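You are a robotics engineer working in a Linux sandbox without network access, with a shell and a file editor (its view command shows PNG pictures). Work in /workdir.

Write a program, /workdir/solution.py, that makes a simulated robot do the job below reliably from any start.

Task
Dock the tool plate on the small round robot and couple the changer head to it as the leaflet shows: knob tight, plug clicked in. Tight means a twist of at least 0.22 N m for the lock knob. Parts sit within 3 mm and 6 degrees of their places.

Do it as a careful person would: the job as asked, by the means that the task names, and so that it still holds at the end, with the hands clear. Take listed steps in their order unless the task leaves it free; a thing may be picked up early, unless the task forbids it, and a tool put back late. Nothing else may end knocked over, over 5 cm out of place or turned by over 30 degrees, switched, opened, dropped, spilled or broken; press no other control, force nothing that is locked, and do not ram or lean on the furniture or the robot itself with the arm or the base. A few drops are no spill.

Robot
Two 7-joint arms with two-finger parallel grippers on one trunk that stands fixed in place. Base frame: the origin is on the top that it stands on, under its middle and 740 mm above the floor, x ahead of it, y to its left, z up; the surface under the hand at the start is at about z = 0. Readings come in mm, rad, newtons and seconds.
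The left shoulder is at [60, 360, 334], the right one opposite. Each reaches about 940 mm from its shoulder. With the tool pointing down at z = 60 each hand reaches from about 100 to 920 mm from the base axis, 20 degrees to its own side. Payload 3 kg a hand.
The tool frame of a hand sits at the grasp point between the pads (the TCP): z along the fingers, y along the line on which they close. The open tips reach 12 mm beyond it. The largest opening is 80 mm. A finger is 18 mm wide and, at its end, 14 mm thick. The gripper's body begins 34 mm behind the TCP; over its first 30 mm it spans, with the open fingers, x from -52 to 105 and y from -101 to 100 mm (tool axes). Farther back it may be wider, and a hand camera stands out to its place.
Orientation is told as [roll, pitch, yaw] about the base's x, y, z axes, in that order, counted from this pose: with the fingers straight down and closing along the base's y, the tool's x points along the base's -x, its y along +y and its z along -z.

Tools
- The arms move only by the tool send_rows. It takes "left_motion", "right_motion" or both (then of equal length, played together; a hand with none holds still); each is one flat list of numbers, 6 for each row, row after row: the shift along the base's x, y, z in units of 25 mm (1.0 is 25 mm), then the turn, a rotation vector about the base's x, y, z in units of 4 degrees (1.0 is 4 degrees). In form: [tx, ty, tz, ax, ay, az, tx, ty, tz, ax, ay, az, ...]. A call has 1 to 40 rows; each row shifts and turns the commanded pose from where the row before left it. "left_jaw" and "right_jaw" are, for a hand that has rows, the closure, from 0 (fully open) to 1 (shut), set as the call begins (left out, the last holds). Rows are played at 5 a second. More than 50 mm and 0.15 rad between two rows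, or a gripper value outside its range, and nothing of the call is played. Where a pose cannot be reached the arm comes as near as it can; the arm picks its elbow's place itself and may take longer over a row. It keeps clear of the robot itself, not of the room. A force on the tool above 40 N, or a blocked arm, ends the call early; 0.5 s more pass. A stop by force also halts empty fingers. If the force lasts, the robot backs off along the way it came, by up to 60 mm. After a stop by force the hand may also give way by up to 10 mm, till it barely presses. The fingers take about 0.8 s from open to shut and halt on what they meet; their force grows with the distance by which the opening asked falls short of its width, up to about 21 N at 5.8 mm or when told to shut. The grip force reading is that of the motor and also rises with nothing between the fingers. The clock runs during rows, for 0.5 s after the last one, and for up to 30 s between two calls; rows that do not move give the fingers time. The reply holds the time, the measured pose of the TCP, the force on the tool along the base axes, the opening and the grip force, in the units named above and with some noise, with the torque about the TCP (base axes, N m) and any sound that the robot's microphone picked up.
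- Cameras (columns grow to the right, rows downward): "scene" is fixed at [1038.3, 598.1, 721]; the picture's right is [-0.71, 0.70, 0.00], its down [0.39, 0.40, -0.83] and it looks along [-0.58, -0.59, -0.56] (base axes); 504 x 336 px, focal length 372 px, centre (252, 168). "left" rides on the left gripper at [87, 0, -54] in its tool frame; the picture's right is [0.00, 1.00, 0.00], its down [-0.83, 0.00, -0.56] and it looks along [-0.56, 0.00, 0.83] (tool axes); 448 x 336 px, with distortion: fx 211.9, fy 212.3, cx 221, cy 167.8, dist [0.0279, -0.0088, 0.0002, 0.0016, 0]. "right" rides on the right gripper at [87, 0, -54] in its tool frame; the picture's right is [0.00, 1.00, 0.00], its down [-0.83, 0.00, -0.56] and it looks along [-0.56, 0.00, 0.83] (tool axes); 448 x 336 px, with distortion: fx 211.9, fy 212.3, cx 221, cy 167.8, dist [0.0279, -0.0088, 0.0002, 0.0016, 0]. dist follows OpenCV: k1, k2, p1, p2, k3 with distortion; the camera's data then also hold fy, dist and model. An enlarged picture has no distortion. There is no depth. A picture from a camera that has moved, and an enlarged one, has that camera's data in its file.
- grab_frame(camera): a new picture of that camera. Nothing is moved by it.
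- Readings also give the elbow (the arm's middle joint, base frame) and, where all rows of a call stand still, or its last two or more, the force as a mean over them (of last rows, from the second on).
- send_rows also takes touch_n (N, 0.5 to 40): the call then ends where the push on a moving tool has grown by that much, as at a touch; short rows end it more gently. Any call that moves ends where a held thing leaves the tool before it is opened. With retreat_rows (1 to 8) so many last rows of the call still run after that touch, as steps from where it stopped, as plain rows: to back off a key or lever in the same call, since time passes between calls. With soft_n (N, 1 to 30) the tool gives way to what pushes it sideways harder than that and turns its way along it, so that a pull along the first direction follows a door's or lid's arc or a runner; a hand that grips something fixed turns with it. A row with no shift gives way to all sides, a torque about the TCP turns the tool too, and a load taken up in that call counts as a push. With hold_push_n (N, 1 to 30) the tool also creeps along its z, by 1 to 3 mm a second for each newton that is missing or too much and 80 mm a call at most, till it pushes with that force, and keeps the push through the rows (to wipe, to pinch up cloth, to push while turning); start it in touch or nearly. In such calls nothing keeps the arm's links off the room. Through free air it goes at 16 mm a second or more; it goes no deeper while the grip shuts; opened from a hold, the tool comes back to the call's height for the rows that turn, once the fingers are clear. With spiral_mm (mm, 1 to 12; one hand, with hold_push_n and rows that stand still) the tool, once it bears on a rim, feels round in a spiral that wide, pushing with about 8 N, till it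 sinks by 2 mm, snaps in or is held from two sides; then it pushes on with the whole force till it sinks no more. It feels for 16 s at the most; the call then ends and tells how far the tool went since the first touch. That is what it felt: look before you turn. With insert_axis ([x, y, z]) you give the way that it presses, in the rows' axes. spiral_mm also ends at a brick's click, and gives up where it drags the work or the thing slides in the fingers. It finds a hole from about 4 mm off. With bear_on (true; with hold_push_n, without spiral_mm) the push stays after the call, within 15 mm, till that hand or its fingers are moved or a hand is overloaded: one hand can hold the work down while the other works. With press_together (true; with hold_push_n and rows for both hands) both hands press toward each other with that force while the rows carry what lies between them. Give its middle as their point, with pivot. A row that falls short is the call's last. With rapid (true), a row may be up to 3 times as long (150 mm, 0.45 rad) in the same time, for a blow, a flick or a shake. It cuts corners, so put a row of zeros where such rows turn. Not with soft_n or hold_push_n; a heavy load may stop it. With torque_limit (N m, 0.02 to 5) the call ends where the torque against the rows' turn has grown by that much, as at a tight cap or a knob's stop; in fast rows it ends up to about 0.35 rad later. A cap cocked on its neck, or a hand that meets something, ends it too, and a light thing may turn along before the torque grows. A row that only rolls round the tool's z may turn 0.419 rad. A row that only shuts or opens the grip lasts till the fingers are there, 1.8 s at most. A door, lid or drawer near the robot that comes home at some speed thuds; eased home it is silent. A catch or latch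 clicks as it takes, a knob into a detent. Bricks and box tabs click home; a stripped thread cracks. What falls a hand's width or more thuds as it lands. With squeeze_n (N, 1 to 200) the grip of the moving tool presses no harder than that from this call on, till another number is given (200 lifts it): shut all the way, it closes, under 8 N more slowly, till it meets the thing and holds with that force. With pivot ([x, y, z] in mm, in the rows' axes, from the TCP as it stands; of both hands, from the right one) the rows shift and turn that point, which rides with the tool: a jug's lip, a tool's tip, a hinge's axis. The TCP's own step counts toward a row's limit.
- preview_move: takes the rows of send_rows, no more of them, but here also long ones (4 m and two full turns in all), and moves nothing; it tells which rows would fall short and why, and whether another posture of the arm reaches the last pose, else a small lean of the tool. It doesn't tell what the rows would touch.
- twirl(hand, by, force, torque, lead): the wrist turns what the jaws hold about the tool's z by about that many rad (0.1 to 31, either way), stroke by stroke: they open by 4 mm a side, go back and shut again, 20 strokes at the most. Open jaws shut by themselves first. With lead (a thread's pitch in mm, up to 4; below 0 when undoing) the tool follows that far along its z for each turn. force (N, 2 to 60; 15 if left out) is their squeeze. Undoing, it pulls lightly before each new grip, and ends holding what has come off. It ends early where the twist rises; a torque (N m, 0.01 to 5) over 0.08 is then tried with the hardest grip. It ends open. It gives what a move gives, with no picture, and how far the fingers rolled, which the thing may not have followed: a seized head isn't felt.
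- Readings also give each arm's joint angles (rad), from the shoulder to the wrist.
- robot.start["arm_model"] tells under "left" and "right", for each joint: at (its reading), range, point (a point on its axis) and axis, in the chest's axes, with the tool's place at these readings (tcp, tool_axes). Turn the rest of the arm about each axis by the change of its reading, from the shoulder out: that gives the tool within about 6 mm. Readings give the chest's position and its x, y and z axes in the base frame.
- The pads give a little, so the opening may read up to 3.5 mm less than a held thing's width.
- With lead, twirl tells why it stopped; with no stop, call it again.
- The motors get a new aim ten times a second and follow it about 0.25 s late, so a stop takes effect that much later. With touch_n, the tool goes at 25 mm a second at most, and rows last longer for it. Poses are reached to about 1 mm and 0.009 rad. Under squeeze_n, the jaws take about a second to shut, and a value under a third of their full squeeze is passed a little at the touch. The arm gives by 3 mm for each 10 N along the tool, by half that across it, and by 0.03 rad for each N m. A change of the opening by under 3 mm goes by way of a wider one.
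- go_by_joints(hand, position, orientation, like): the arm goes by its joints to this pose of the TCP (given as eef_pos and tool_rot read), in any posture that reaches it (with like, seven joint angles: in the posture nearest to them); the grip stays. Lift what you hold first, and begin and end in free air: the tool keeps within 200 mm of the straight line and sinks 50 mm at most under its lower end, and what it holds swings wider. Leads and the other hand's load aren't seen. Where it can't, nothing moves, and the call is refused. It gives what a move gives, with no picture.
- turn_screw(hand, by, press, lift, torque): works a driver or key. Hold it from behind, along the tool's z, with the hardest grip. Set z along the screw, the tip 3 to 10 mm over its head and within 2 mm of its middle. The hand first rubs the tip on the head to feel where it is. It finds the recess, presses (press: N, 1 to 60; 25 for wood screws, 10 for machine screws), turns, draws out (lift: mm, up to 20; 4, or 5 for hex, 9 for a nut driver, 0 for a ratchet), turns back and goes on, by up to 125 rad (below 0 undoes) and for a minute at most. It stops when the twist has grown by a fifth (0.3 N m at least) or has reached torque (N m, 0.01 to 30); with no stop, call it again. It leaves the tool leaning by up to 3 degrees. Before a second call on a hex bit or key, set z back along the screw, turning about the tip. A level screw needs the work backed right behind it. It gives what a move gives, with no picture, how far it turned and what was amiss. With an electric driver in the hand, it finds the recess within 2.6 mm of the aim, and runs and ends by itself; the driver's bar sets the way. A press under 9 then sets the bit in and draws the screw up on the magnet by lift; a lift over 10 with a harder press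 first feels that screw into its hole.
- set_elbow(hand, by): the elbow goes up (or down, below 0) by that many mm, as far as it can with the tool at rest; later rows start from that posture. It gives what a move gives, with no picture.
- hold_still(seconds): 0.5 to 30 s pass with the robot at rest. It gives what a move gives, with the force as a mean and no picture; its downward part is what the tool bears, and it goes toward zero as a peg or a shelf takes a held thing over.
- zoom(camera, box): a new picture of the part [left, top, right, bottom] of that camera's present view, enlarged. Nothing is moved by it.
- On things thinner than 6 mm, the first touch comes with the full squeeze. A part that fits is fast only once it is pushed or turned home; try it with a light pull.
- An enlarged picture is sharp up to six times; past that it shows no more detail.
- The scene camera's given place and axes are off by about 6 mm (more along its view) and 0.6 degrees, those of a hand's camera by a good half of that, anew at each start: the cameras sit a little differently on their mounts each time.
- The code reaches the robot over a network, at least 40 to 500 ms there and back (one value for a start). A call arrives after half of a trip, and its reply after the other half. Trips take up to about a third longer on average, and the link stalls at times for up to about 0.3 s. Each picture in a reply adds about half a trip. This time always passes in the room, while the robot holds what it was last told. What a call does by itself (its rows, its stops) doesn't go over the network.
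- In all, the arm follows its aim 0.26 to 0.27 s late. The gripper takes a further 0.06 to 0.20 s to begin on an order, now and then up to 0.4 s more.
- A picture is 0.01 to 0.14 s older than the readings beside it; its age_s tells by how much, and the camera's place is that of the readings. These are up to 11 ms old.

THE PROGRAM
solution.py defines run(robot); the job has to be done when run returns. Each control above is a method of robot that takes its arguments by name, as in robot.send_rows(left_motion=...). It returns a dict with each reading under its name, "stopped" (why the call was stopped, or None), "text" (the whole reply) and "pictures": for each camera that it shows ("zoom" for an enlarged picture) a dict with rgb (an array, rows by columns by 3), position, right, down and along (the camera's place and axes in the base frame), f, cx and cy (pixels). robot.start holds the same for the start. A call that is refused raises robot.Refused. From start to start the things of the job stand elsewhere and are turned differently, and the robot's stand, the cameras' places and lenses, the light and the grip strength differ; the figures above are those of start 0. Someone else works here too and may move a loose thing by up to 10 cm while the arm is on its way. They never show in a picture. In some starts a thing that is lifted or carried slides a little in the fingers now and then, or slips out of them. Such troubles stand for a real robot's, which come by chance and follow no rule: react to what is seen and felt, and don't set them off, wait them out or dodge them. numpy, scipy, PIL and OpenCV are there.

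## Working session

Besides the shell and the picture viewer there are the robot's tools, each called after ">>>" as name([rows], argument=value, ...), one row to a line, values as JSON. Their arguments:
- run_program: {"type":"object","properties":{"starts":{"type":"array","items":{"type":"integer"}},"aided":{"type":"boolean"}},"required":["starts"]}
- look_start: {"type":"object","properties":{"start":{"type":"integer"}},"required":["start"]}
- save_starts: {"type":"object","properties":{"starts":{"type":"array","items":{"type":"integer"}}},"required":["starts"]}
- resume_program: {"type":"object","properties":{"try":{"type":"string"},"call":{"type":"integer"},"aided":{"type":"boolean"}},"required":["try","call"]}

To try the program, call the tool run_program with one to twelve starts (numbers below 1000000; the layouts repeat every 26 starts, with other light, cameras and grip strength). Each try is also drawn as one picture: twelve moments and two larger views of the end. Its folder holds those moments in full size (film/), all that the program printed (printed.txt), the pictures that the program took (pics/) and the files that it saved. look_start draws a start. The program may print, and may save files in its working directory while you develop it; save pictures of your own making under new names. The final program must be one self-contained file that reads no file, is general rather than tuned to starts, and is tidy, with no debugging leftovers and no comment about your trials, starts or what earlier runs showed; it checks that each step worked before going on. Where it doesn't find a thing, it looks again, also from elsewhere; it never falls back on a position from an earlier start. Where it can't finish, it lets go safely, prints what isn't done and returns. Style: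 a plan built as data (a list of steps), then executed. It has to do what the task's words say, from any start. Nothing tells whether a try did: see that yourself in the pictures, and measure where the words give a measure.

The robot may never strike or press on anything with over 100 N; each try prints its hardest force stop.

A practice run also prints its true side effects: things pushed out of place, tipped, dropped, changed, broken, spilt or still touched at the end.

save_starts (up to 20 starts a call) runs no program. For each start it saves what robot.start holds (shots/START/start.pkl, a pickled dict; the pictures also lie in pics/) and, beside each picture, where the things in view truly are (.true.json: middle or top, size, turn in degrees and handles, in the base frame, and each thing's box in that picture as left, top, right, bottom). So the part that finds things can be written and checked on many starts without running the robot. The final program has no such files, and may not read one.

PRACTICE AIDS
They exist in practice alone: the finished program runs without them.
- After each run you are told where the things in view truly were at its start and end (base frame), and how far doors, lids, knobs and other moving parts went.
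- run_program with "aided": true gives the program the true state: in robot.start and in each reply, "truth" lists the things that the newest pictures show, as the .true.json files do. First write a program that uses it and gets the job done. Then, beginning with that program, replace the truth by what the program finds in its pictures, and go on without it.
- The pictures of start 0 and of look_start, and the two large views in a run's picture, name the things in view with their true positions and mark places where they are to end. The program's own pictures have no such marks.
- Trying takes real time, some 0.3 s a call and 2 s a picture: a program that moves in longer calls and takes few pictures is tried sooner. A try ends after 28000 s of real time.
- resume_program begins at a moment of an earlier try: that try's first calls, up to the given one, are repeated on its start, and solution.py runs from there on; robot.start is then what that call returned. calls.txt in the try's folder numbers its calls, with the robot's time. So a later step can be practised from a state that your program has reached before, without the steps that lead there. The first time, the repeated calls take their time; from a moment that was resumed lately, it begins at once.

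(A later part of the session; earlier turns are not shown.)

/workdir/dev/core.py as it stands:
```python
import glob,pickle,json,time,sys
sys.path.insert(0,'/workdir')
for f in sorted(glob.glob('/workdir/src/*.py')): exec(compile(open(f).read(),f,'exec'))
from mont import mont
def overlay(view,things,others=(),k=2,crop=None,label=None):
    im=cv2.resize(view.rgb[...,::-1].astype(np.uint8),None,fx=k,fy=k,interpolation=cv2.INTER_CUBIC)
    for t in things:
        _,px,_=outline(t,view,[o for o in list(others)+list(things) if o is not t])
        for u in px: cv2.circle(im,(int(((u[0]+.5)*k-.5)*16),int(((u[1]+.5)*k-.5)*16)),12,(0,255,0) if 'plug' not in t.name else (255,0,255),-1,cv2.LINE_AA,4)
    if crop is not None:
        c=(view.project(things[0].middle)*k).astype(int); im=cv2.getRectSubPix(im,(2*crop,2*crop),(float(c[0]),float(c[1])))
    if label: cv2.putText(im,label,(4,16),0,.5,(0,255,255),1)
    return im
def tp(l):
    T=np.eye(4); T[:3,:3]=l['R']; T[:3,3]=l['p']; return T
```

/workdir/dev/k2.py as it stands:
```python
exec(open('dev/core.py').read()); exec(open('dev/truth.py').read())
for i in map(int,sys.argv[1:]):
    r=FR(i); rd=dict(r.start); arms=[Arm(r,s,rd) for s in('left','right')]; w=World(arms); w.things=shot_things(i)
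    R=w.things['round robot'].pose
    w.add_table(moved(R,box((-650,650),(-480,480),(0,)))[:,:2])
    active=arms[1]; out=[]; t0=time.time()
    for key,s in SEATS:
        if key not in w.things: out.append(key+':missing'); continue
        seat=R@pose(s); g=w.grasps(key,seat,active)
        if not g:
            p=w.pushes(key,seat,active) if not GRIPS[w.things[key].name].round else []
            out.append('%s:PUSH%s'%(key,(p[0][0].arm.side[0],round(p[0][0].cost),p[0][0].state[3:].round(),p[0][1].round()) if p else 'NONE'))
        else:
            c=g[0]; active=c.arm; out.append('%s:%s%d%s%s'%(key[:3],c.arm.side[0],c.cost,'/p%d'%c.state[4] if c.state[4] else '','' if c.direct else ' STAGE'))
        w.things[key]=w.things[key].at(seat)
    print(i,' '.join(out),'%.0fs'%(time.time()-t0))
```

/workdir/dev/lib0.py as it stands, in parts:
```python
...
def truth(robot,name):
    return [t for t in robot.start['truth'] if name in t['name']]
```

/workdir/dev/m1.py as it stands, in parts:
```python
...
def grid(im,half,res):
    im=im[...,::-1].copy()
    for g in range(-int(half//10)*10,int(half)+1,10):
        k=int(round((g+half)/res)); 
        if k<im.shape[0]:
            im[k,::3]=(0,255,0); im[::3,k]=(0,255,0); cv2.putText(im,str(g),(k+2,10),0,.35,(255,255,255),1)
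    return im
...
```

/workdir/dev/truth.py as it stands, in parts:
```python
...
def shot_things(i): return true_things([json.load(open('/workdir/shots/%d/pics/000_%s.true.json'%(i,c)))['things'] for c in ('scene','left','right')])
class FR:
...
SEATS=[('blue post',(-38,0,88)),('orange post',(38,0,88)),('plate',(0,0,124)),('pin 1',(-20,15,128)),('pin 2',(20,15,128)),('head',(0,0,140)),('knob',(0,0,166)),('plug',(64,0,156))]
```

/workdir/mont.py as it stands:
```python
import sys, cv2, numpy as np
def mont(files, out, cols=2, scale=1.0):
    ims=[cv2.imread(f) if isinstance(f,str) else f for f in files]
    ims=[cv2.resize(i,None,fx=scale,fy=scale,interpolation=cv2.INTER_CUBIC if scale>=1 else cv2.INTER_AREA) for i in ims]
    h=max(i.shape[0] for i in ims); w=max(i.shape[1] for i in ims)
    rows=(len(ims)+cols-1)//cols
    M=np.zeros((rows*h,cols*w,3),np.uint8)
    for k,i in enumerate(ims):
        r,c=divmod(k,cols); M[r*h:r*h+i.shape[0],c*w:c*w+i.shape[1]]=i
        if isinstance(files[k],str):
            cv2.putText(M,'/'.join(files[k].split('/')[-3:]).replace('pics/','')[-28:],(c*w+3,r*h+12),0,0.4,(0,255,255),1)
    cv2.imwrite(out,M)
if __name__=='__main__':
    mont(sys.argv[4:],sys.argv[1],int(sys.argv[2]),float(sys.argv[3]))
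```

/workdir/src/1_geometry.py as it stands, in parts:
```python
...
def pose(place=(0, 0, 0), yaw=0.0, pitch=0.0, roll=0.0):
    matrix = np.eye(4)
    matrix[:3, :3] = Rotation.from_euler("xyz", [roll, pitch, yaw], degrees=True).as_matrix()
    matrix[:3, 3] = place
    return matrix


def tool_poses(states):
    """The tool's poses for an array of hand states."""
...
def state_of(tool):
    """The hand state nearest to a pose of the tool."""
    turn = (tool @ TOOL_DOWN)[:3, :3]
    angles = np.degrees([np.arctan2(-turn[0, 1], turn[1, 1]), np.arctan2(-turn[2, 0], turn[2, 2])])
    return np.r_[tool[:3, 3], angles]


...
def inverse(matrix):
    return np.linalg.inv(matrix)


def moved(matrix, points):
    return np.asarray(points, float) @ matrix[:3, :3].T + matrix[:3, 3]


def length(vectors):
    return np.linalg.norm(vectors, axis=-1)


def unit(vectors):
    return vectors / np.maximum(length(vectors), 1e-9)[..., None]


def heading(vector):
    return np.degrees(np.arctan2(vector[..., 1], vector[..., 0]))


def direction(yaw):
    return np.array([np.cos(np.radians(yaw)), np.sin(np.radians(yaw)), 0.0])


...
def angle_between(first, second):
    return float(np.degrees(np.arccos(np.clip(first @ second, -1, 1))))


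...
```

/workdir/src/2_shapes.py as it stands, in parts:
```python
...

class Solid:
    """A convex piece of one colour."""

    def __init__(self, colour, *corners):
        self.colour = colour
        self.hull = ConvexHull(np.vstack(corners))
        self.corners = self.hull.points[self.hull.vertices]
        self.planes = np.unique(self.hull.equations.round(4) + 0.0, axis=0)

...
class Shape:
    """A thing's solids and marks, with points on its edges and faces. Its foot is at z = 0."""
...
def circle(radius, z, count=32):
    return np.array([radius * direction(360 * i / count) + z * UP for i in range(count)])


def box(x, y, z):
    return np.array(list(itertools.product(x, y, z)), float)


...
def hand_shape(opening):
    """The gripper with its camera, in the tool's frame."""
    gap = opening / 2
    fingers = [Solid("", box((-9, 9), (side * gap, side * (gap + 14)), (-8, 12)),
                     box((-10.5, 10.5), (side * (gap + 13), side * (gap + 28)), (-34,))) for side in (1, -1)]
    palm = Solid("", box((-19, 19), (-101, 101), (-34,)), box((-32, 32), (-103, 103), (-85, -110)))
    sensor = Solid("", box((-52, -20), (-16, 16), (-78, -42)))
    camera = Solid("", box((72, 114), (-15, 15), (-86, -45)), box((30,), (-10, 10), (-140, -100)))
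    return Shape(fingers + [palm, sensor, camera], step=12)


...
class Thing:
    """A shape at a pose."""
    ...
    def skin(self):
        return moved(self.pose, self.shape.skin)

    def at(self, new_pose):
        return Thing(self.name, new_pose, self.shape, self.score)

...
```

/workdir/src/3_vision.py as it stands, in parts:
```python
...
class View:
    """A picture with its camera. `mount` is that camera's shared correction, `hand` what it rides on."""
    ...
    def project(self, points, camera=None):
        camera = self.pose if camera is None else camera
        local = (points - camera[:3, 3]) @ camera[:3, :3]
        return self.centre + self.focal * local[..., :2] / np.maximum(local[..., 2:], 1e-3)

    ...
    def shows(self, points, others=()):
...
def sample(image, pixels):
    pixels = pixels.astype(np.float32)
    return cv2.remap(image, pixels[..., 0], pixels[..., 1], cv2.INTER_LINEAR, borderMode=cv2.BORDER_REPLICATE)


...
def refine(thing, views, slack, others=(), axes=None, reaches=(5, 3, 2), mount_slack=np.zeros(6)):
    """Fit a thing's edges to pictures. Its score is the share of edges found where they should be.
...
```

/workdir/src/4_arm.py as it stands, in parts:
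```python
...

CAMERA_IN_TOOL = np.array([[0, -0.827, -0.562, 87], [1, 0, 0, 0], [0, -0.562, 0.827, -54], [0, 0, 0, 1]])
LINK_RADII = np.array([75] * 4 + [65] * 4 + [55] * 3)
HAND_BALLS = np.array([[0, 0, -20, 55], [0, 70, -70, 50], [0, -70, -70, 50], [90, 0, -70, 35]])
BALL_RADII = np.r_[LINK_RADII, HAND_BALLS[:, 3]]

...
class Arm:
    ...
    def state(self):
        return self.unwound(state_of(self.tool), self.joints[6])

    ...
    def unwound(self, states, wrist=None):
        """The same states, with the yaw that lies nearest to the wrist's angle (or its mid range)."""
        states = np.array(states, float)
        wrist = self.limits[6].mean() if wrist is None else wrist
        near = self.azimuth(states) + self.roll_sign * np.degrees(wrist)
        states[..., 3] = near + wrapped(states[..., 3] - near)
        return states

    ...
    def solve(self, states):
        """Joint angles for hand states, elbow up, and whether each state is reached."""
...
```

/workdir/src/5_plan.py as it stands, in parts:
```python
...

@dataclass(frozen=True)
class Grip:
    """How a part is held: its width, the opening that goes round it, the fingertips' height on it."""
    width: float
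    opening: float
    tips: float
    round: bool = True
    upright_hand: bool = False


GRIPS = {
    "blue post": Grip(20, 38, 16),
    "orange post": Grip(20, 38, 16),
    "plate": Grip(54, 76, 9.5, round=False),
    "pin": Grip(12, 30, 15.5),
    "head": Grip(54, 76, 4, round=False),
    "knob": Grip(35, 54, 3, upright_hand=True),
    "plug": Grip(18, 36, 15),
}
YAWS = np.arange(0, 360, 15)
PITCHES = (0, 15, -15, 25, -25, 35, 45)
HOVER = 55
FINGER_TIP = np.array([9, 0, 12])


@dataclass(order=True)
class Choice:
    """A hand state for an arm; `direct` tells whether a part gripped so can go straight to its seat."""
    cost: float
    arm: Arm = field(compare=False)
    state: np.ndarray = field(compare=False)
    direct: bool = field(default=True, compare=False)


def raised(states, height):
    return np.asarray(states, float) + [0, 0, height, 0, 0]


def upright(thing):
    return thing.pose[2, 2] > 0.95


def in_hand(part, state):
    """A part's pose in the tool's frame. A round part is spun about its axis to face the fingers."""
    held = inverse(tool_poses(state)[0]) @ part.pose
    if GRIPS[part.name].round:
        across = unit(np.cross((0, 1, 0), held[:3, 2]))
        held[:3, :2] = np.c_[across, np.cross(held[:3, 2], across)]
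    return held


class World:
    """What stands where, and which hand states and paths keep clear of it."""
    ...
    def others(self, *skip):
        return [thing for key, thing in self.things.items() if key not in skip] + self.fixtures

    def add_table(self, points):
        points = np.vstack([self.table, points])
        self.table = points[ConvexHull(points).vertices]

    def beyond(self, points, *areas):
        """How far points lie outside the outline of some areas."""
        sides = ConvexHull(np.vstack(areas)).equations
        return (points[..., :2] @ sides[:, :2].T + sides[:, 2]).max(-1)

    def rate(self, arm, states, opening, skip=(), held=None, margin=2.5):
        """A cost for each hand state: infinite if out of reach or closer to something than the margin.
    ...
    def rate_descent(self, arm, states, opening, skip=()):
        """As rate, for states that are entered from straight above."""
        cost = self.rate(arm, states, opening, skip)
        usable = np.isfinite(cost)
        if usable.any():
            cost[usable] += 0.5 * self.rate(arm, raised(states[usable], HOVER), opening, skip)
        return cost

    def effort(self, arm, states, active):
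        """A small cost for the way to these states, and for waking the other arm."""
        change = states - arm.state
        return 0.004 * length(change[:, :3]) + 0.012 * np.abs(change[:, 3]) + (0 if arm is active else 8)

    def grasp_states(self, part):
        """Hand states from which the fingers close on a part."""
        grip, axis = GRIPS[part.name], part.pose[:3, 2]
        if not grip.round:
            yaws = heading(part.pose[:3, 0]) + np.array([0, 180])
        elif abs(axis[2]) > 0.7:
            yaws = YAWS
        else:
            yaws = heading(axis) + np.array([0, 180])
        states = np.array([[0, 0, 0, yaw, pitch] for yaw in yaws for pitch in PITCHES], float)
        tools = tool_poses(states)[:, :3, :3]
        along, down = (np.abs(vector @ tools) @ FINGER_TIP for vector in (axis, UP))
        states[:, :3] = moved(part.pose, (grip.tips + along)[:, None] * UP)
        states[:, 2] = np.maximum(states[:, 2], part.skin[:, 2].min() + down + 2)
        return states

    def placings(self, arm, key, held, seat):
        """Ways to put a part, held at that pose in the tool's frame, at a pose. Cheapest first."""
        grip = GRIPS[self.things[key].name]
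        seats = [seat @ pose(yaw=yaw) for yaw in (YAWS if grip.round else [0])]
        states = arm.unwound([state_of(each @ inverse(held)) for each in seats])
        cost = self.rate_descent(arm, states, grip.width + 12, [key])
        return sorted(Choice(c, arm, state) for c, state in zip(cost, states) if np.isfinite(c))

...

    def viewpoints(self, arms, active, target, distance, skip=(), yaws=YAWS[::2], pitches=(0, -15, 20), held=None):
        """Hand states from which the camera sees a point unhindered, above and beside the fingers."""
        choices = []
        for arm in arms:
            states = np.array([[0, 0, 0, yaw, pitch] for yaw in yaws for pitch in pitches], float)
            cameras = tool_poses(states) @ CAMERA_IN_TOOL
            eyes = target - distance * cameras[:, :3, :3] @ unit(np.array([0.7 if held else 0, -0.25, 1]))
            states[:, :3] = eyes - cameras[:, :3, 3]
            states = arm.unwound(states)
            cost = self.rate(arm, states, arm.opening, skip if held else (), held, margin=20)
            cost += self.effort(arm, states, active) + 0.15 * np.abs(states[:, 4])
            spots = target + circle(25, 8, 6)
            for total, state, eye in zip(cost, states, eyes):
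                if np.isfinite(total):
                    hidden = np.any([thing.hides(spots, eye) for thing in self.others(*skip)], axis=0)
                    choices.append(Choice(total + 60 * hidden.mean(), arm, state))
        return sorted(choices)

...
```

View /workdir/v/a.png

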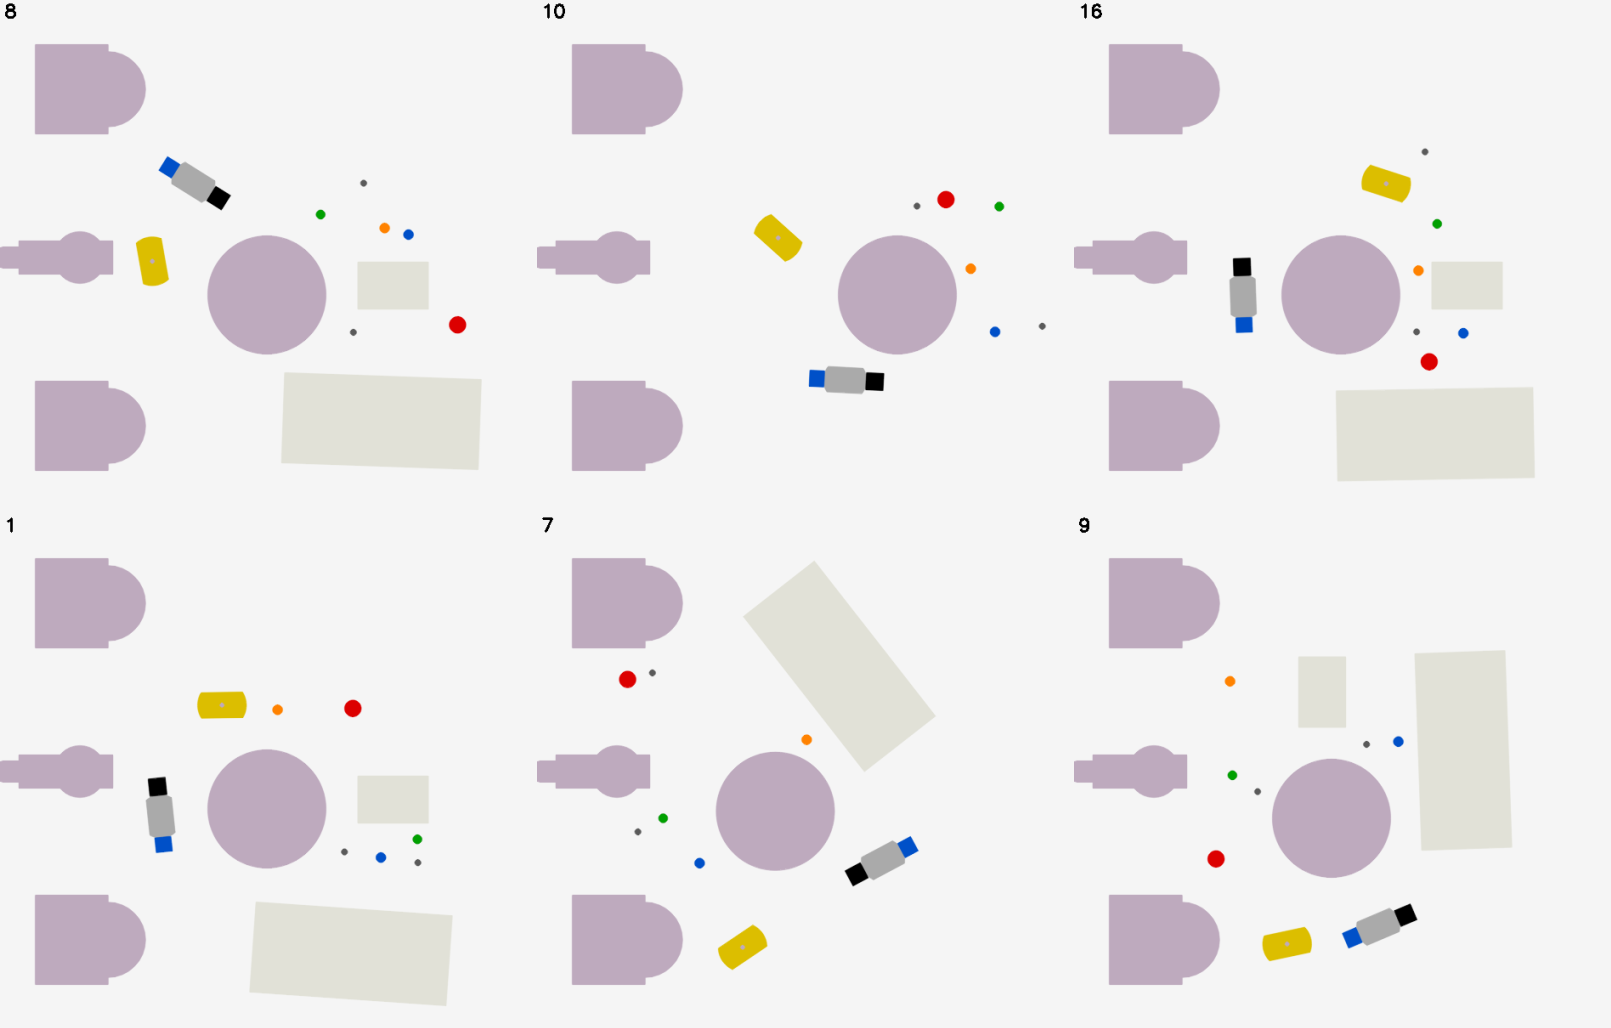

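```bash
cd /workdir; python3 - <<'E'
s=open('src/2_shapes.py').read()
s=s.replace('''    camera = Solid("", box((72, 114), (-15, 15), (-86, -45)), box((30,), (-10, 10), (-140, -100)))
    return Shape(fingers + [palm, sensor, camera], step=12)''','''    camera = Solid("", moved(CAMERA_IN_TOOL, box((-15, 15), (-15, 15), (-26, 0))))
    stalk = Solid("", box((92, 102), (-7, 7), (-84,)), box((36,), (-7, 7), (-140, -120)))
    return Shape(fingers + [palm, sensor, camera, stalk], step=12)''')
s=s.replace('class Solid:','CAMERA_IN_TOOL = np.array([[0, -0.827, -0.562, 87], [1, 0, 0, 0], [0, -0.562, 0.827, -54], [0, 0, 0, 1]])\n\n\nclass Solid:',1)
open('src/2_shapes.py','w').write(s)
s=open('src/4_arm.py').read()
s=s.replace('CAMERA_IN_TOOL = np.array([[0, -0.827, -0.562, 87], [1, 0, 0, 0], [0, -0.562, 0.827, -54], [0, 0, 0, 1]])\n','')
open('src/4_arm.py','w').write(s)
E
python3 - <<'E'
exec(open('dev/core.py').read())
ims=[]
for i,h in ((2,'left'),(14,'left'),(11,'right'),(4,'left'),(1,'left'),(13,'left')):
    s=pickle.load(open('shots/%d/start.pkl'%i,'rb')); v=View(s['pictures']['scene'],np.zeros(6)); v.rgb=255*(v.rgb/255)**.7
    t=Thing('hand',pose(s[h+'_eef_pos'])@TOOL_DOWN,hand_shape(80))
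    t=refine(t,[v],[6,6,6,0,0,0],reaches=(4,3,2))
    k=5; im=cv2.resize(v.rgb[...,::-1].astype(np.uint8),None,fx=k,fy=k,interpolation=cv2.INTER_CUBIC)
    for so in t.shape.solids: cv2.polylines(im,[cv2.convexHull((((v.project(moved(t.pose,so.corners))+.5)*k)*16).astype(np.int32))],True,(0,255,0),1,cv2.LINE_AA,4)
    c=v.project(t.middle)*k; ims.append(cv2.getRectSubPix(im,(760,560),(float(c[0]),float(c[1]))))
mont(ims,'v/a.png',3,.7)
E
```

```text
(no output)
```

View /workdir/v/a.png

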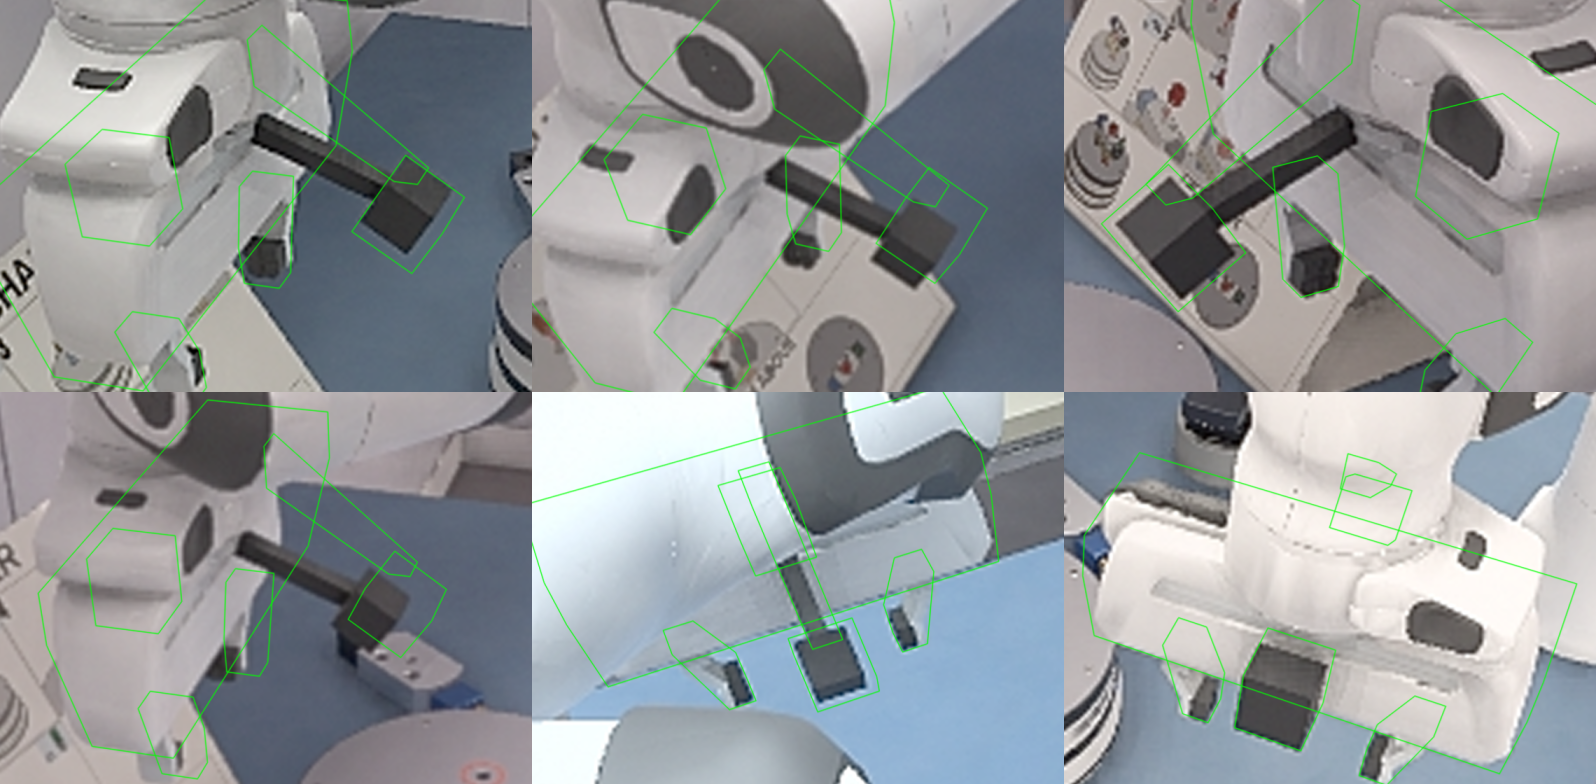

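```bash
cd /workdir; python3 - <<'E'
s=open('src/2_shapes.py').read()
s=s.replace('box((-15, 15), (-15, 15), (-26, 0))','box((-13, 13), (-13, 13), (-25, 0))').replace('box((92, 102), (-7, 7), (-84,)), box((36,), (-7, 7), (-140, -120))','box((88,), (-6, 6), (-76, -62)), box((28,), (-6, 6), (-96, -80))').replace('(-103, 103), (-85, -110))','(-103, 103), (-85, -160))')
open('src/2_shapes.py','w').write(s)
s=open('src/5_plan.py').read()
a=s.index('@dataclass(frozen=True)'); b=s.index('def raised')
s=s[:a]+'''@dataclass(frozen=True)
class Grip:
    """A way to hold a part: its width there, and how far above its foot the fingertips end."""
    width: float
    tips: float
    any_yaw: bool = True
    most_lean: float = 70
    cost: float = 0

    @property
    def opening(self):
        return self.width + 20


GRIPS = {
    "blue post": [Grip(20, 16), Grip(10, 38.5, cost=25)],
    "orange post": [Grip(20, 16), Grip(7, 38.5, cost=25)],
    "plate": [Grip(8, 24, most_lean=26), Grip(54, 9.5, any_yaw=False, cost=15)],
    "pin": [Grip(12, 15.5)],
    "head": [Grip(54, 4, any_yaw=False)],
    "knob": [Grip(35, 3)],
    "plug": [Grip(18, 15)],
}
ROUND_PARTS = ("blue post", "orange post", "pin", "knob", "plug")
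YAWS = np.arange(0, 360, 15)
PITCH_TIERS = ((0,), (15, -15, 25, -25), (5, -5, 10, -10, 35, 45))
FINGER_TIP = np.array([9, 0, 12])
HOVER = 55
DETOUR = 70


@dataclass(order=True)
class Choice:
    """A hand state for an arm, with what goes with it."""
    cost: float
    arm: Arm = field(compare=False)
    state: np.ndarray = field(compare=False)
    grip: Grip = field(default=None, compare=False)
    direct: bool = field(default=True, compare=False)
    shift: np.ndarray = field(default=None, compare=False)


def ranked(costs, arm, states, **details):
    return sorted(Choice(cost, arm, state, **details) for cost, state in zip(costs, states) if np.isfinite(cost))


'''+s[b:]
s=s.replace('''def in_hand(part, state):
    """A part's pose in the tool's frame. A round part is spun about its axis to face the fingers."""
    held = inverse(tool_poses(state)[0]) @ part.pose
    if GRIPS[part.name].round:
        across = unit(np.cross((0, 1, 0), held[:3, 2]))
        held[:3, :2] = np.c_[across, np.cross(held[:3, 2], across)]
    return held
''','''def in_hand(part, tool):
    """The part as it lies in the tool's frame. A round part is spun about its axis to face the fingers."""
    held = inverse(tool) @ part.pose
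    if part.name in ROUND_PARTS:
        across = unit(np.cross((0, 1, 0), held[:3, 2]))
        held[:3, :2] = np.c_[across, np.cross(held[:3, 2], across)]
    return part.at(held)


def lean(held):
    """The angle between a held part's axis and the hand's."""
    return angle_between(held.pose[:3, 2], -UP)


def grasp_states(part, grip, pitches):
    """Hand states from which the fingers close on a part."""
    axis = part.pose[:3, 2]
    if grip.any_yaw and abs(axis[2]) > 0.7:
        yaws = YAWS
    else:
        yaws = heading(axis if grip.any_yaw else part.pose[:3, 0]) + np.array([0, 180])
    states = np.array([[0, 0, 0, yaw, pitch] for yaw in yaws for pitch in pitches], float)
    tools = tool_poses(states)[:, :3, :3]
    along, down = (np.abs(vector @ tools) @ FINGER_TIP for vector in (axis, UP))
    states[:, :3] = moved(part.pose, (grip.tips + along)[:, None] * UP)
    states[:, 2] = np.maximum(states[:, 2], part.skin[:, 2].min() + down + 2)
    return states[-tools[:, :, 2] @ axis > np.cos(np.radians(grip.most_lean))]
''')
a=s.index('    def grasp_states(self, part):'); b=s.index('    def viewpoints')
s=s[:a]+'''    def placings(self, arm, key, held, grip, seat):
        """Ways to put a held part at a pose, the cheapest first."""
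        seats = [seat @ pose(yaw=yaw) for yaw in (YAWS if held.name in ROUND_PARTS else [0])]
        states = arm.unwound([state_of(each @ inverse(held.pose)) for each in seats])
        return ranked(self.rate_descent(arm, states, grip.width + 12, [key]), arm, states)

    def grasps(self, key, seat, active, most_lean=90):
        """Ways to grip a part, counting what it then costs to seat it or to set it down in between."""
        part, choices, endings = self.things[key], [], {}
        for pitches in PITCH_TIERS:
            for grip, arm in itertools.product(GRIPS[part.name], self.arms):
                states = arm.unwound(grasp_states(part, grip, pitches))
                if not len(states) or (choices and min(choices).cost < grip.cost + 15):
                    continue
                cost = self.rate_descent(arm, states, grip.opening, [key]) + grip.cost
                cost += self.effort(arm, states, active) + 0.45 * np.abs(states[:, 4])
                for choice in ranked(cost, arm, states, grip=grip)[:12]:
                    held = in_hand(part, tool_poses(choice.state)[0])
                    kind = (arm.side, grip, *(held.pose[:3, :3].round(1).ravel() + 0.0))
                    if kind not in endings:
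                        placings = self.placings(arm, key, held, grip, seat) if lean(held) < most_lean else []
                        endings[kind] = placings[0].cost if placings else np.inf
                    choice.direct = endings[kind] < DETOUR
                    choice.cost += 0.1 * lean(held) + min(endings[kind], DETOUR)
                    choices.append(choice)
            if choices and min(choices).cost < 30:
                break
        return sorted(choices)

    def free_places(self, key):
        """Poses on the open table where a part could be set down, the roomiest first."""
        part, centre = self.things[key], self.things["round robot"].pose[:3, 3]
        points = np.vstack([thing.skin for thing in self.others(key)])
        places = np.array([centre * (1, 1, 0) + radius * direction(yaw) for radius in (230, 290, 350) for yaw in YAWS])
        room = np.minimum(cdist(places[:, :2], points[:, :2]).min(1), -self.beyond(places, self.table))
        order = np.argsort(0.05 * length(places - part.pose[:3, 3]) - np.minimum(room, 130))
        return [pose(places[i], heading(places[i] - centre) + yaw) for i in order if room[i] > part.shape.radius + 25
                for yaw in ([0] if part.name in ROUND_PARTS else [0, 180])]

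    def with_thing_at(self, key, new_pose):
        """A copy of the world in which one thing stands elsewhere."""
        world = copy.copy(self)
        world.things = {**self.things, key: self.things[key].at(new_pose)}
        return world

    def pushes(self, key, seat, active):
        """Ways to slide a flat part, with shut fingers on a flat side, to where it can be gripped."""
        part, choices = self.things[key], []
        points = np.vstack([thing.skin for thing in self.others(key)])
        for way in np.array([(0, 1, 0), (0, -1, 0), (-1, 0, 0)]):
            forward, behind = part.pose[:3, :3] @ way, (part.shape.corners @ way).min()
            for distance in (50, 80, 110, 140):
                after = self.with_thing_at(key, pose(distance * forward) @ part.pose)
                if after.things[key].distance(points).min() < 8 or after.beyond(after.things[key].skin, self.table).max() > -30:
                    break
                grasps = after.grasps(key, seat, active)
                if not grasps:
                    continue
                start, shift = part.pose[:3, 3] + (behind - 22) * forward + 18 * UP, (distance + 10) * forward
                for arm in self.arms:
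                    states = arm.unwound([[*start, heading(forward) + yaw, pitch] for yaw in (0, 90, 180, 270)
                                          for pitch in (0, 15, -15, 25, -25)])
                    cost = self.rate_descent(arm, states, 0) + self.effort(arm, states, active)
                    cost += np.max([self.rate(arm, states + np.r_[share * shift, 0, 0], 0, [key])
                                    for share in (0.25, 0.5, 0.75, 1)], axis=0)
                    choices += ranked(cost + grasps[0].cost + 0.1 * distance, arm, states, shift=shift)
        return sorted(choices)

'''+s[b:]
s=s.replace("        return sorted(Choice(c, arm, state) for c, state in zip(cost, states) if np.isfinite(c))","        return ranked(cost, arm, states)")
open('src/5_plan.py','w').write(s)
s=open('dev/k2.py').read()
s=s.replace("g=w.grasps(key,seat,active)","g=w.grasps(key,seat,active,3 if key=='knob' else 90)").replace("if not GRIPS[w.things[key].name].round","if key=='head'").replace("(p[0][0].arm.side[0],round(p[0][0].cost),p[0][0].state[3:].round(),p[0][1].round())","(p[0].arm.side[0],round(p[0].cost),p[0].state[3:].round(),p[0].shift.round())").replace("'' if c.direct else ' STAGE'","('' if c.direct else ' STAGE')+('*' if c.grip.cost else '')")
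open('dev/k2.py','w').write(s)
E
export OMP_NUM_THREADS=1; (python3 dev/k2.py 0 1 2 3 4 5 6 7 8 9 > /tmp/a.txt 2>&1 &  python3 dev/k2.py 10 11 12 13 14 15 16 17 18 19 > /tmp/b.txt 2>&1; wait); cat /tmp/a.txt /tmp/b.txt
```

```text
0 blu:r25 ora:r17 pla:r3 pin:r24/p-15 pin:r18 hea:r31/p15 kno:r25 plu:r17 8s
1 blu:r14 ora:r20 pla:r2 pin:r22 pin:r17 head:PUSHNONE kno:r16 plu:r17 18s
2 blu:l22 ora:r22 pla:l13 pin:l26 pin:r24 hea:r13 kno:r20 plu:r16 6s
3 blu:r15 ora:r15 pla:l10 pin:r26 pin:l24 hea:l28 kno:r25 plu:r14 4s
4 blu:l25 ora:l15 pla:l26/p15 pin:l21 pin:l15 hea:r30 kno:l24 plu:l13 5s
5 blu:r23 ora:r23/p-15 pla:r3 pin:r22 pin:r16 hea:l22 kno:l16 plu:r25 5s
6 blu:r15 ora:r17 pla:r2 pin:r16 pin:r23 hea:r28/p-15 kno:l26 plu:l22 6s
7 blu:l26 ora:l32/p25 pla:l3 pin:l27/p-10 pin:r38/p-5 hea:r16 kno:r34 plu:l26 9s
8 blu:r15 ora:r17 pla:r16 pin:r16 pin:r19 hea:r15 kno:r16 plu:r20 4s
9 blu:r25 ora:r21 pla:l12 pin:l33/p-15 pin:l38/p25 hea:r34 kno:l25 plu:l20 10s
10 blu:r16 ora:r41/p5* pla:l10 pin:r56/p35 pin:r24 hea:l47/p-25 kno:l18 plu:l22 7s
11 blue post:missing ora:l23 pla:l11/p-15 pin:r25 pin:l30 hea:r32 kno:r19 plu:r17 10s
12 blu:l23 ora:l27 pla:l2 pin:l17 pin:l21 hea:l13 kno:r25 plu:r19 6s
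13 blu:r34/p25 ora:r25 plate:missing pin:r9 pin:r23/p15 hea:l31 kno:l16 plu:l13 11s
14 blu:r15 ora:r17 pla:l19 pin:l35/p25 pin:l19 hea:r28/p-5 kno:r21 plu:r16 8s
15 blu:l22 ora:r25 pla:r2 pin:r24 pin:r20 hea:l24 kno:l15 plu:l17 5s
16 blu:r15 ora:r33/p25 pla:l9 pin:l32/p-10 pin:l15 head:PUSHNONE kno:l20 plu:l13 15s
17 blu:r20 ora:r23/p-15 pla:r2 pin:r16 pin:r18 hea:l21 kno:l16 plu:l38/p25 9s
18 blu:r28/p5 ora:l22 pla:l14/p15 pin:l21 pin:l16 hea:r30 kno:l27 plu:l21 9s
19 blu:r31/p5 ora:r29/p5 pla:l14 pin:l20 pin:l17 hea:r20 kno:r16 plu:r17 12s
```

```bash
cd /workdir; cat > dev/k3.py <<'E'
exec(open('dev/core.py').read()); exec(open('dev/truth.py').read())
np.set_printoptions(linewidth=200,suppress=True)
for i in (1,16):
    r=FR(i); rd=dict(r.start); arms=[Arm(r,s,rd) for s in('left','right')]; w=World(arms); w.things=shot_things(i)
    R=w.things['round robot'].pose
    w.add_table(moved(R,box((-650,650),(-480,480),(0,)))[:,:2]); key='head'; seat=R@pose((0,0,140))
    for k,s in SEATS[:5]: w.things[k]=w.things[k].at(R@pose(s))
    part=w.things[key]; print(part.pose[:3,3],heading(part.pose[:2,0]))
    for way in np.array([(0, 1, 0), (0, -1, 0), (-1, 0, 0),(1,0,0)]):
        forward, behind = part.pose[:3, :3] @ way, (part.shape.corners @ way).min()
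        print(way,[(d,[round(g.cost) for g in w.with_thing_at(key, pose(d * forward) @ part.pose).grasps(key,seat,arms[0])[:1]]) for d in (20,30,50,80,110,140)])
        start= part.pose[:3, 3] + (behind - 22) * forward + 18 * UP
        for arm in arms:
            states = arm.unwound([[*start, heading(forward) + yaw, pitch] for yaw in (0, 90, 180, 270) for pitch in (0, 15, -15, 25, -25)])
            c=w.rate_descent(arm, states, 0)
            if np.isfinite(c).any(): print('  ',arm.side,c.round(),'\n      ',w.rate(arm,states+np.r_[60*forward,0,0],0,[key]).round(),'\n      ',w.rate(arm,states+np.r_[120*forward,0,0],0,[key]).round())
E
python3 dev/k3.py
```

```text
[172.79094307 -96.01095621   0.        ] 96.00000000000001
[0 1 0] [(20, [16]), (30, [15]), (50, [15]), (80, [18]), (110, [25]), (140, [36])]
[ 0 -1  0] [(20, []), (30, []), (50, []), (80, []), (110, []), (140, [])]
   left [ 6.  8. inf 10. inf inf inf inf inf inf  6. inf  8. inf 12. inf inf inf inf inf] 
       [ 0.  1. inf  9. inf inf inf inf inf inf inf  8. inf  1. inf inf inf inf inf inf] 
       [inf inf inf inf inf inf inf inf inf inf inf inf inf inf inf inf inf inf inf inf]
   right [inf inf inf 20. inf inf inf inf inf inf inf inf inf inf 22. inf inf inf inf inf] 
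       [inf  7. inf 12. inf inf inf inf inf inf inf 12. inf  6. inf inf inf inf inf inf] 
       [inf inf inf inf inf inf inf inf inf inf inf inf inf inf inf inf inf inf inf inf]
[-1  0  0] [(20, [57]), (30, [51]), (50, [38]), (80, [27]), (110, [18]), (140, [23])]
[1 0 0] [(20, []), (30, []), (50, []), (80, []), (110, []), (140, [63])]
   left [ 8. 23. 10. inf inf 15. inf inf inf inf  7. 10. 15. inf inf 15. inf inf inf inf] 
       [inf inf inf inf 14. inf  1. inf  4. inf inf inf inf 14. inf  0.  0. inf  3. inf] 
       [inf inf inf inf inf inf  1. inf  8. inf inf inf inf inf inf  0.  0. inf  3. inf]
[190.93020101 -84.00121835   0.        ] 92.0
[0 1 0] [(20, []), (30, [21]), (50, [15]), (80, [17]), (110, [31]), (140, [31])]
[ 0 -1  0] [(20, []), (30, []), (50, []), (80, []), (110, []), (140, [])]
   left [ 5.  8. inf 10. inf inf inf inf inf inf  5.  8. 14. inf 21. inf inf inf inf inf] 
       [ 1. 15. inf inf inf inf inf inf inf inf inf inf inf  9. inf inf inf inf inf inf] 
       [inf inf inf inf inf inf inf inf inf inf inf inf inf inf inf inf inf inf inf inf]
   right [inf 18. inf 18. inf inf inf inf inf inf inf 17. 24. inf 29. inf inf inf inf inf] 
       [ 9. 19. inf inf inf inf inf inf inf inf inf inf inf 12. inf inf inf inf inf inf] 
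       [inf inf inf inf inf inf inf inf inf inf inf inf inf inf inf inf inf inf inf inf]
[-1  0  0] [(20, []), (30, []), (50, []), (80, [42]), (110, [26]), (140, [15])]
   left [19. inf 22. inf inf inf inf inf inf inf 29. inf inf inf inf inf inf inf inf inf] 
       [inf inf inf inf inf 10.  4. inf 10. inf inf inf inf inf inf inf 10. inf  4. inf] 
       [inf inf inf inf inf  0.  6. inf 13. inf inf inf inf inf inf inf inf inf  2. inf]
   right [26. inf 13. inf 14. inf inf inf inf inf 14.  9. inf 11. inf inf inf inf inf inf] 
       [inf inf inf inf inf 16.  5. inf 10. inf inf inf inf inf inf inf 11. inf  5. inf] 
       [inf inf inf inf inf inf 11. inf 17. inf inf inf inf inf inf inf inf inf  7. inf]
[1 0 0] [(20, []), (30, []), (50, []), (80, [47]), (110, [30]), (140, [28])]
   left [inf inf 13. inf 15. 15. inf inf inf inf inf 11. inf 14. inf 15. inf inf inf inf] 
       [inf inf inf inf inf inf 13. inf  2. inf inf inf inf inf inf  0.  5. inf 12. inf] 
       [inf inf inf inf inf inf inf inf  2. inf inf inf inf inf inf  2.  6. inf 12. inf]
```

```bash
cd /workdir; cat > dev/k4.py <<'E'
exec(open('dev/k3.py').read().split('    for way in')[0]+'''    forward=part.pose[:3,1]; start=part.pose[:3,3]-(26.7+22)*forward+18*UP; print(start)
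    for arm in arms:
        states=arm.unwound([[*start,heading(forward)+yaw,p] for yaw,p in ((180,-15),(180,-25),(0,25),(0,35))])
        q,ok=arm.solve(states)
        for st,qq,o in zip(states,q,ok):
            h=Thing('h',tool_poses(st)[0],hand_shape(0))
            print(arm.side,st[3:],qq.round(2),o,sorted([(round(h.distance(t.skin).min()),t.name) for t in w.others()])[:3],w.rate(arm,st[None],0),w.rate(arm,raised(st[None],55),0))
''')
E
python3 dev/k4.py | head -11
```

```text
[172.79094307 -96.01095621   0.        ] 96.00000000000001
[221.22415938 -90.92042005  18.        ]
left [  6. -15.] [ 1.24  0.48 -0.04  2.38 -0.85  0.32  2.13] False [(9, 'head'), (12, 'round robot'), (50, 'mast')] [inf] [9.45038982]
left [  6. -25.] [ 1.32  0.49 -0.06  2.35 -1.1   0.45  2.41] False [(7, 'head'), (19, 'round robot'), (49, 'mast')] [inf] [inf]
left [-174.   25.] [ 1.28  0.49 -0.02  2.34 -1.12  0.47 -0.72] True [(2, 'round robot'), (6, 'head'), (51, 'mast')] [inf] [0.11762962]
left [-174.   35.] [ 1.35  0.51 -0.02  2.32 -1.25  0.63 -0.54] True [(-2, 'head'), (12, 'round robot'), (27, 'mast')] [inf] [0.11762962]
right [  6. -15.] [ 0.84  0.3   0.05  2.72 -1.9   0.21  2.58] False [(9, 'head'), (12, 'round robot'), (50, 'mast')] [inf] [inf]
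right [  6. -25.] [ 0.96  0.28  0.05  2.75 -2.    0.39  2.58] False [(7, 'head'), (19, 'round robot'), (49, 'mast')] [inf] [inf]
right [186.  25.] [ 1.01  0.28  0.    2.75 -2.01  0.38 -0.24] True [(2, 'round robot'), (6, 'head'), (51, 'mast')] [inf] [6.66578842]
right [186.  35.] [ 1.14  0.28  0.    2.78 -2.    0.58 -0.12] True [(-2, 'head'), (12, 'round robot'), (27, 'mast')] [inf] [7.17113033]
[190.93020101 -84.00121835   0.        ] 92.0
```

```bash
cd /workdir; python3 - <<'E'
s=open('src/5_plan.py').read()
a=s.index('    def pushes'); b=s.index('    def viewpoints')
s=s[:a]+'''    def pushes(self, key, seat, active):
        """Ways to slide a flat part, with shut fingers on a flat side, to where it can be gripped."""
        part, choices = self.things[key], []
        points = np.vstack([thing.skin for thing in self.others(key)])
        for way in np.array([(0, 1, 0), (0, -1, 0), (-1, 0, 0)]):
            forward, behind, ends = part.pose[:3, :3] @ way, (part.shape.corners @ way).min(), []
            for distance in (35, 55, 80, 110, 140):
                after = self.with_thing_at(key, pose(distance * forward) @ part.pose)
                there = after.things[key]
                if there.distance(points).min() < 12 or self.beyond(there.skin, self.table).max() > -30:
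                    break
                ends += [(grasp.cost + 0.1 * distance, distance) for grasp in after.grasps(key, seat, active)[:1]]
            for arm, gap in itertools.product(self.arms if ends else (), (17, 23, 30)):
                states = arm.unwound([[*(part.pose[:3, 3] + (behind - gap) * forward + z * UP), heading(forward) + yaw, pitch]
                                      for z in (18, 24) for yaw in (0, 90, 180, 270) for pitch in range(-28, 36, 7)])
                cost = self.rate_descent(arm, states, 0) + self.effort(arm, states, active) + 0.2 * np.abs(states[:, 4])
                states, cost = states[np.isfinite(cost)], cost[np.isfinite(cost)]
                for end_cost, distance in ends if len(states) else ():
                    shift = (distance + gap - 14) * forward
                    way_cost = np.max([self.rate_descent(arm, states + np.r_[share * shift, 0, 0], 0, [key])
                                       for share in (0.33, 0.67, 1)], axis=0)
                    choices += ranked(cost + way_cost + end_cost, arm, states, shift=shift)
        return sorted(choices)

'''+s[b:]
open('src/5_plan.py','w').write(s)
E
export OMP_NUM_THREADS=1; python3 dev/k2.py 1 & python3 dev/k2.py 16; wait
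```

```text
1 blu:r14 ora:r20 pla:r2 pin:r22 pin:r17 head:PUSH('l', 49, array([6., 0.]), array([-38.,  -4.,   0.])) kno:r16 plu:r17 25s
16 blu:r15 ora:r33/p25 pla:l9 pin:l32/p-10 pin:l15 head:PUSH('l', 46, array([-178.,   28.]), array([-44.,  -2.,   0.])) kno:l20 plu:l13 30s
```

```bash
cd /workdir; cat >> dev/truth.py <<'E'
def shot_view(i,c):
    s=pickle.load(open('/workdir/shots/%d/start.pkl'%i,'rb')); p=dict(s['pictures'][c]); hand=None
    if c!='scene':
        K=np.array([[p['f'],0,p['cx']-.5],[0,p['fy'],p['cy']-.5],[0,0,1]]); p['rgb']=cv2.undistort(p['rgb'],K,p['dist'])
        hand=Thing('hand',pose(s[c+'_eef_pos'])@TOOL_DOWN,hand_shape(80))
    return View(p,np.zeros(6),hand)
E
cat > dev/c1.py <<'E'
exec(open('dev/core.py').read()); exec(open('dev/truth.py').read())
import matplotlib; matplotlib.use('Agg'); import matplotlib.pyplot as plt
fig,ax=plt.subplots(1,3,figsize=(19,7))
COL={'blue':'b','orange':'orange','gold':'y','steel':'c','grey':'gray','black':'k','red':'r','green':'g','white':'m'}
rng=np.random.default_rng(0)
for i in range(20):
    T=shot_things(i)
    for c in ('scene','left','right'):
        v=shot_view(i,c); L=np.log(cv2.GaussianBlur(v.rgb,(0,0),.7)+4); F=np.dstack([L[...,0]-L[...,1],L[...,2]-L[...,1],L.mean(2)])
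        P=T['round robot'].pose[:3,3]+np.vstack([circle(r,0,40) for r in (180,240,300)]); m=v.shows(P,T.values())
        if m.sum()<15: continue
        S=sample(F,v.project(P[m])[None])[0]; t=np.median(S,0); ax[2].plot(t[0],t[1],'o'); ax[0].plot(*(S-t)[::3,:2].T,'.',color='skyblue',ms=2); ax[1].plot(*(S-t)[::3,[1,2]].T,'.',color='skyblue',ms=2)
        if c=='scene': continue
        for k,th in T.items():
            f=th.shape.faces; X=moved(th.pose,f[:,:3]); N=f[:,3:]@th.pose[:3,:3].T
            ok=((N*unit(v.eye-X)).sum(1)>.6)&v.shows(X,T.values())
            for col in set(th.shape.colours)-{''}:
                mm=ok&(th.shape.colours==col)
                if mm.sum()<8 or (col in('blue','orange','gold') and th.name in('plate','round robot','knob') and not(col=='gold' and th.name=='plate')): continue
                for part in (mm&(N[:,2]>.7),mm&(N[:,2]<=.7)):
                    if part.sum()<5: continue
                    s=np.median(sample(F,v.project(X[part])[None])[0],0)-t; mk='o' if N[part][0,2]>.7 else 'x'; ax[0].plot(s[0],s[1],mk,color=COL[col],ms=4); ax[1].plot(s[1],s[2],mk,color=COL[col],ms=4)
for a in ax: a.grid()
plt.tight_layout(); plt.savefig('v/a.png',dpi=85)
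E
python3 dev/c1.py
```

```text
Traceback (most recent call last):
  File "/workdir/dev/c1.py", line 2, in <module>
    import matplotlib; matplotlib.use('Agg'); import matplotlib.pyplot as plt
    ^^^^^^^^^^^^^^^^^
ModuleNotFoundError: No module named 'matplotlib'
```

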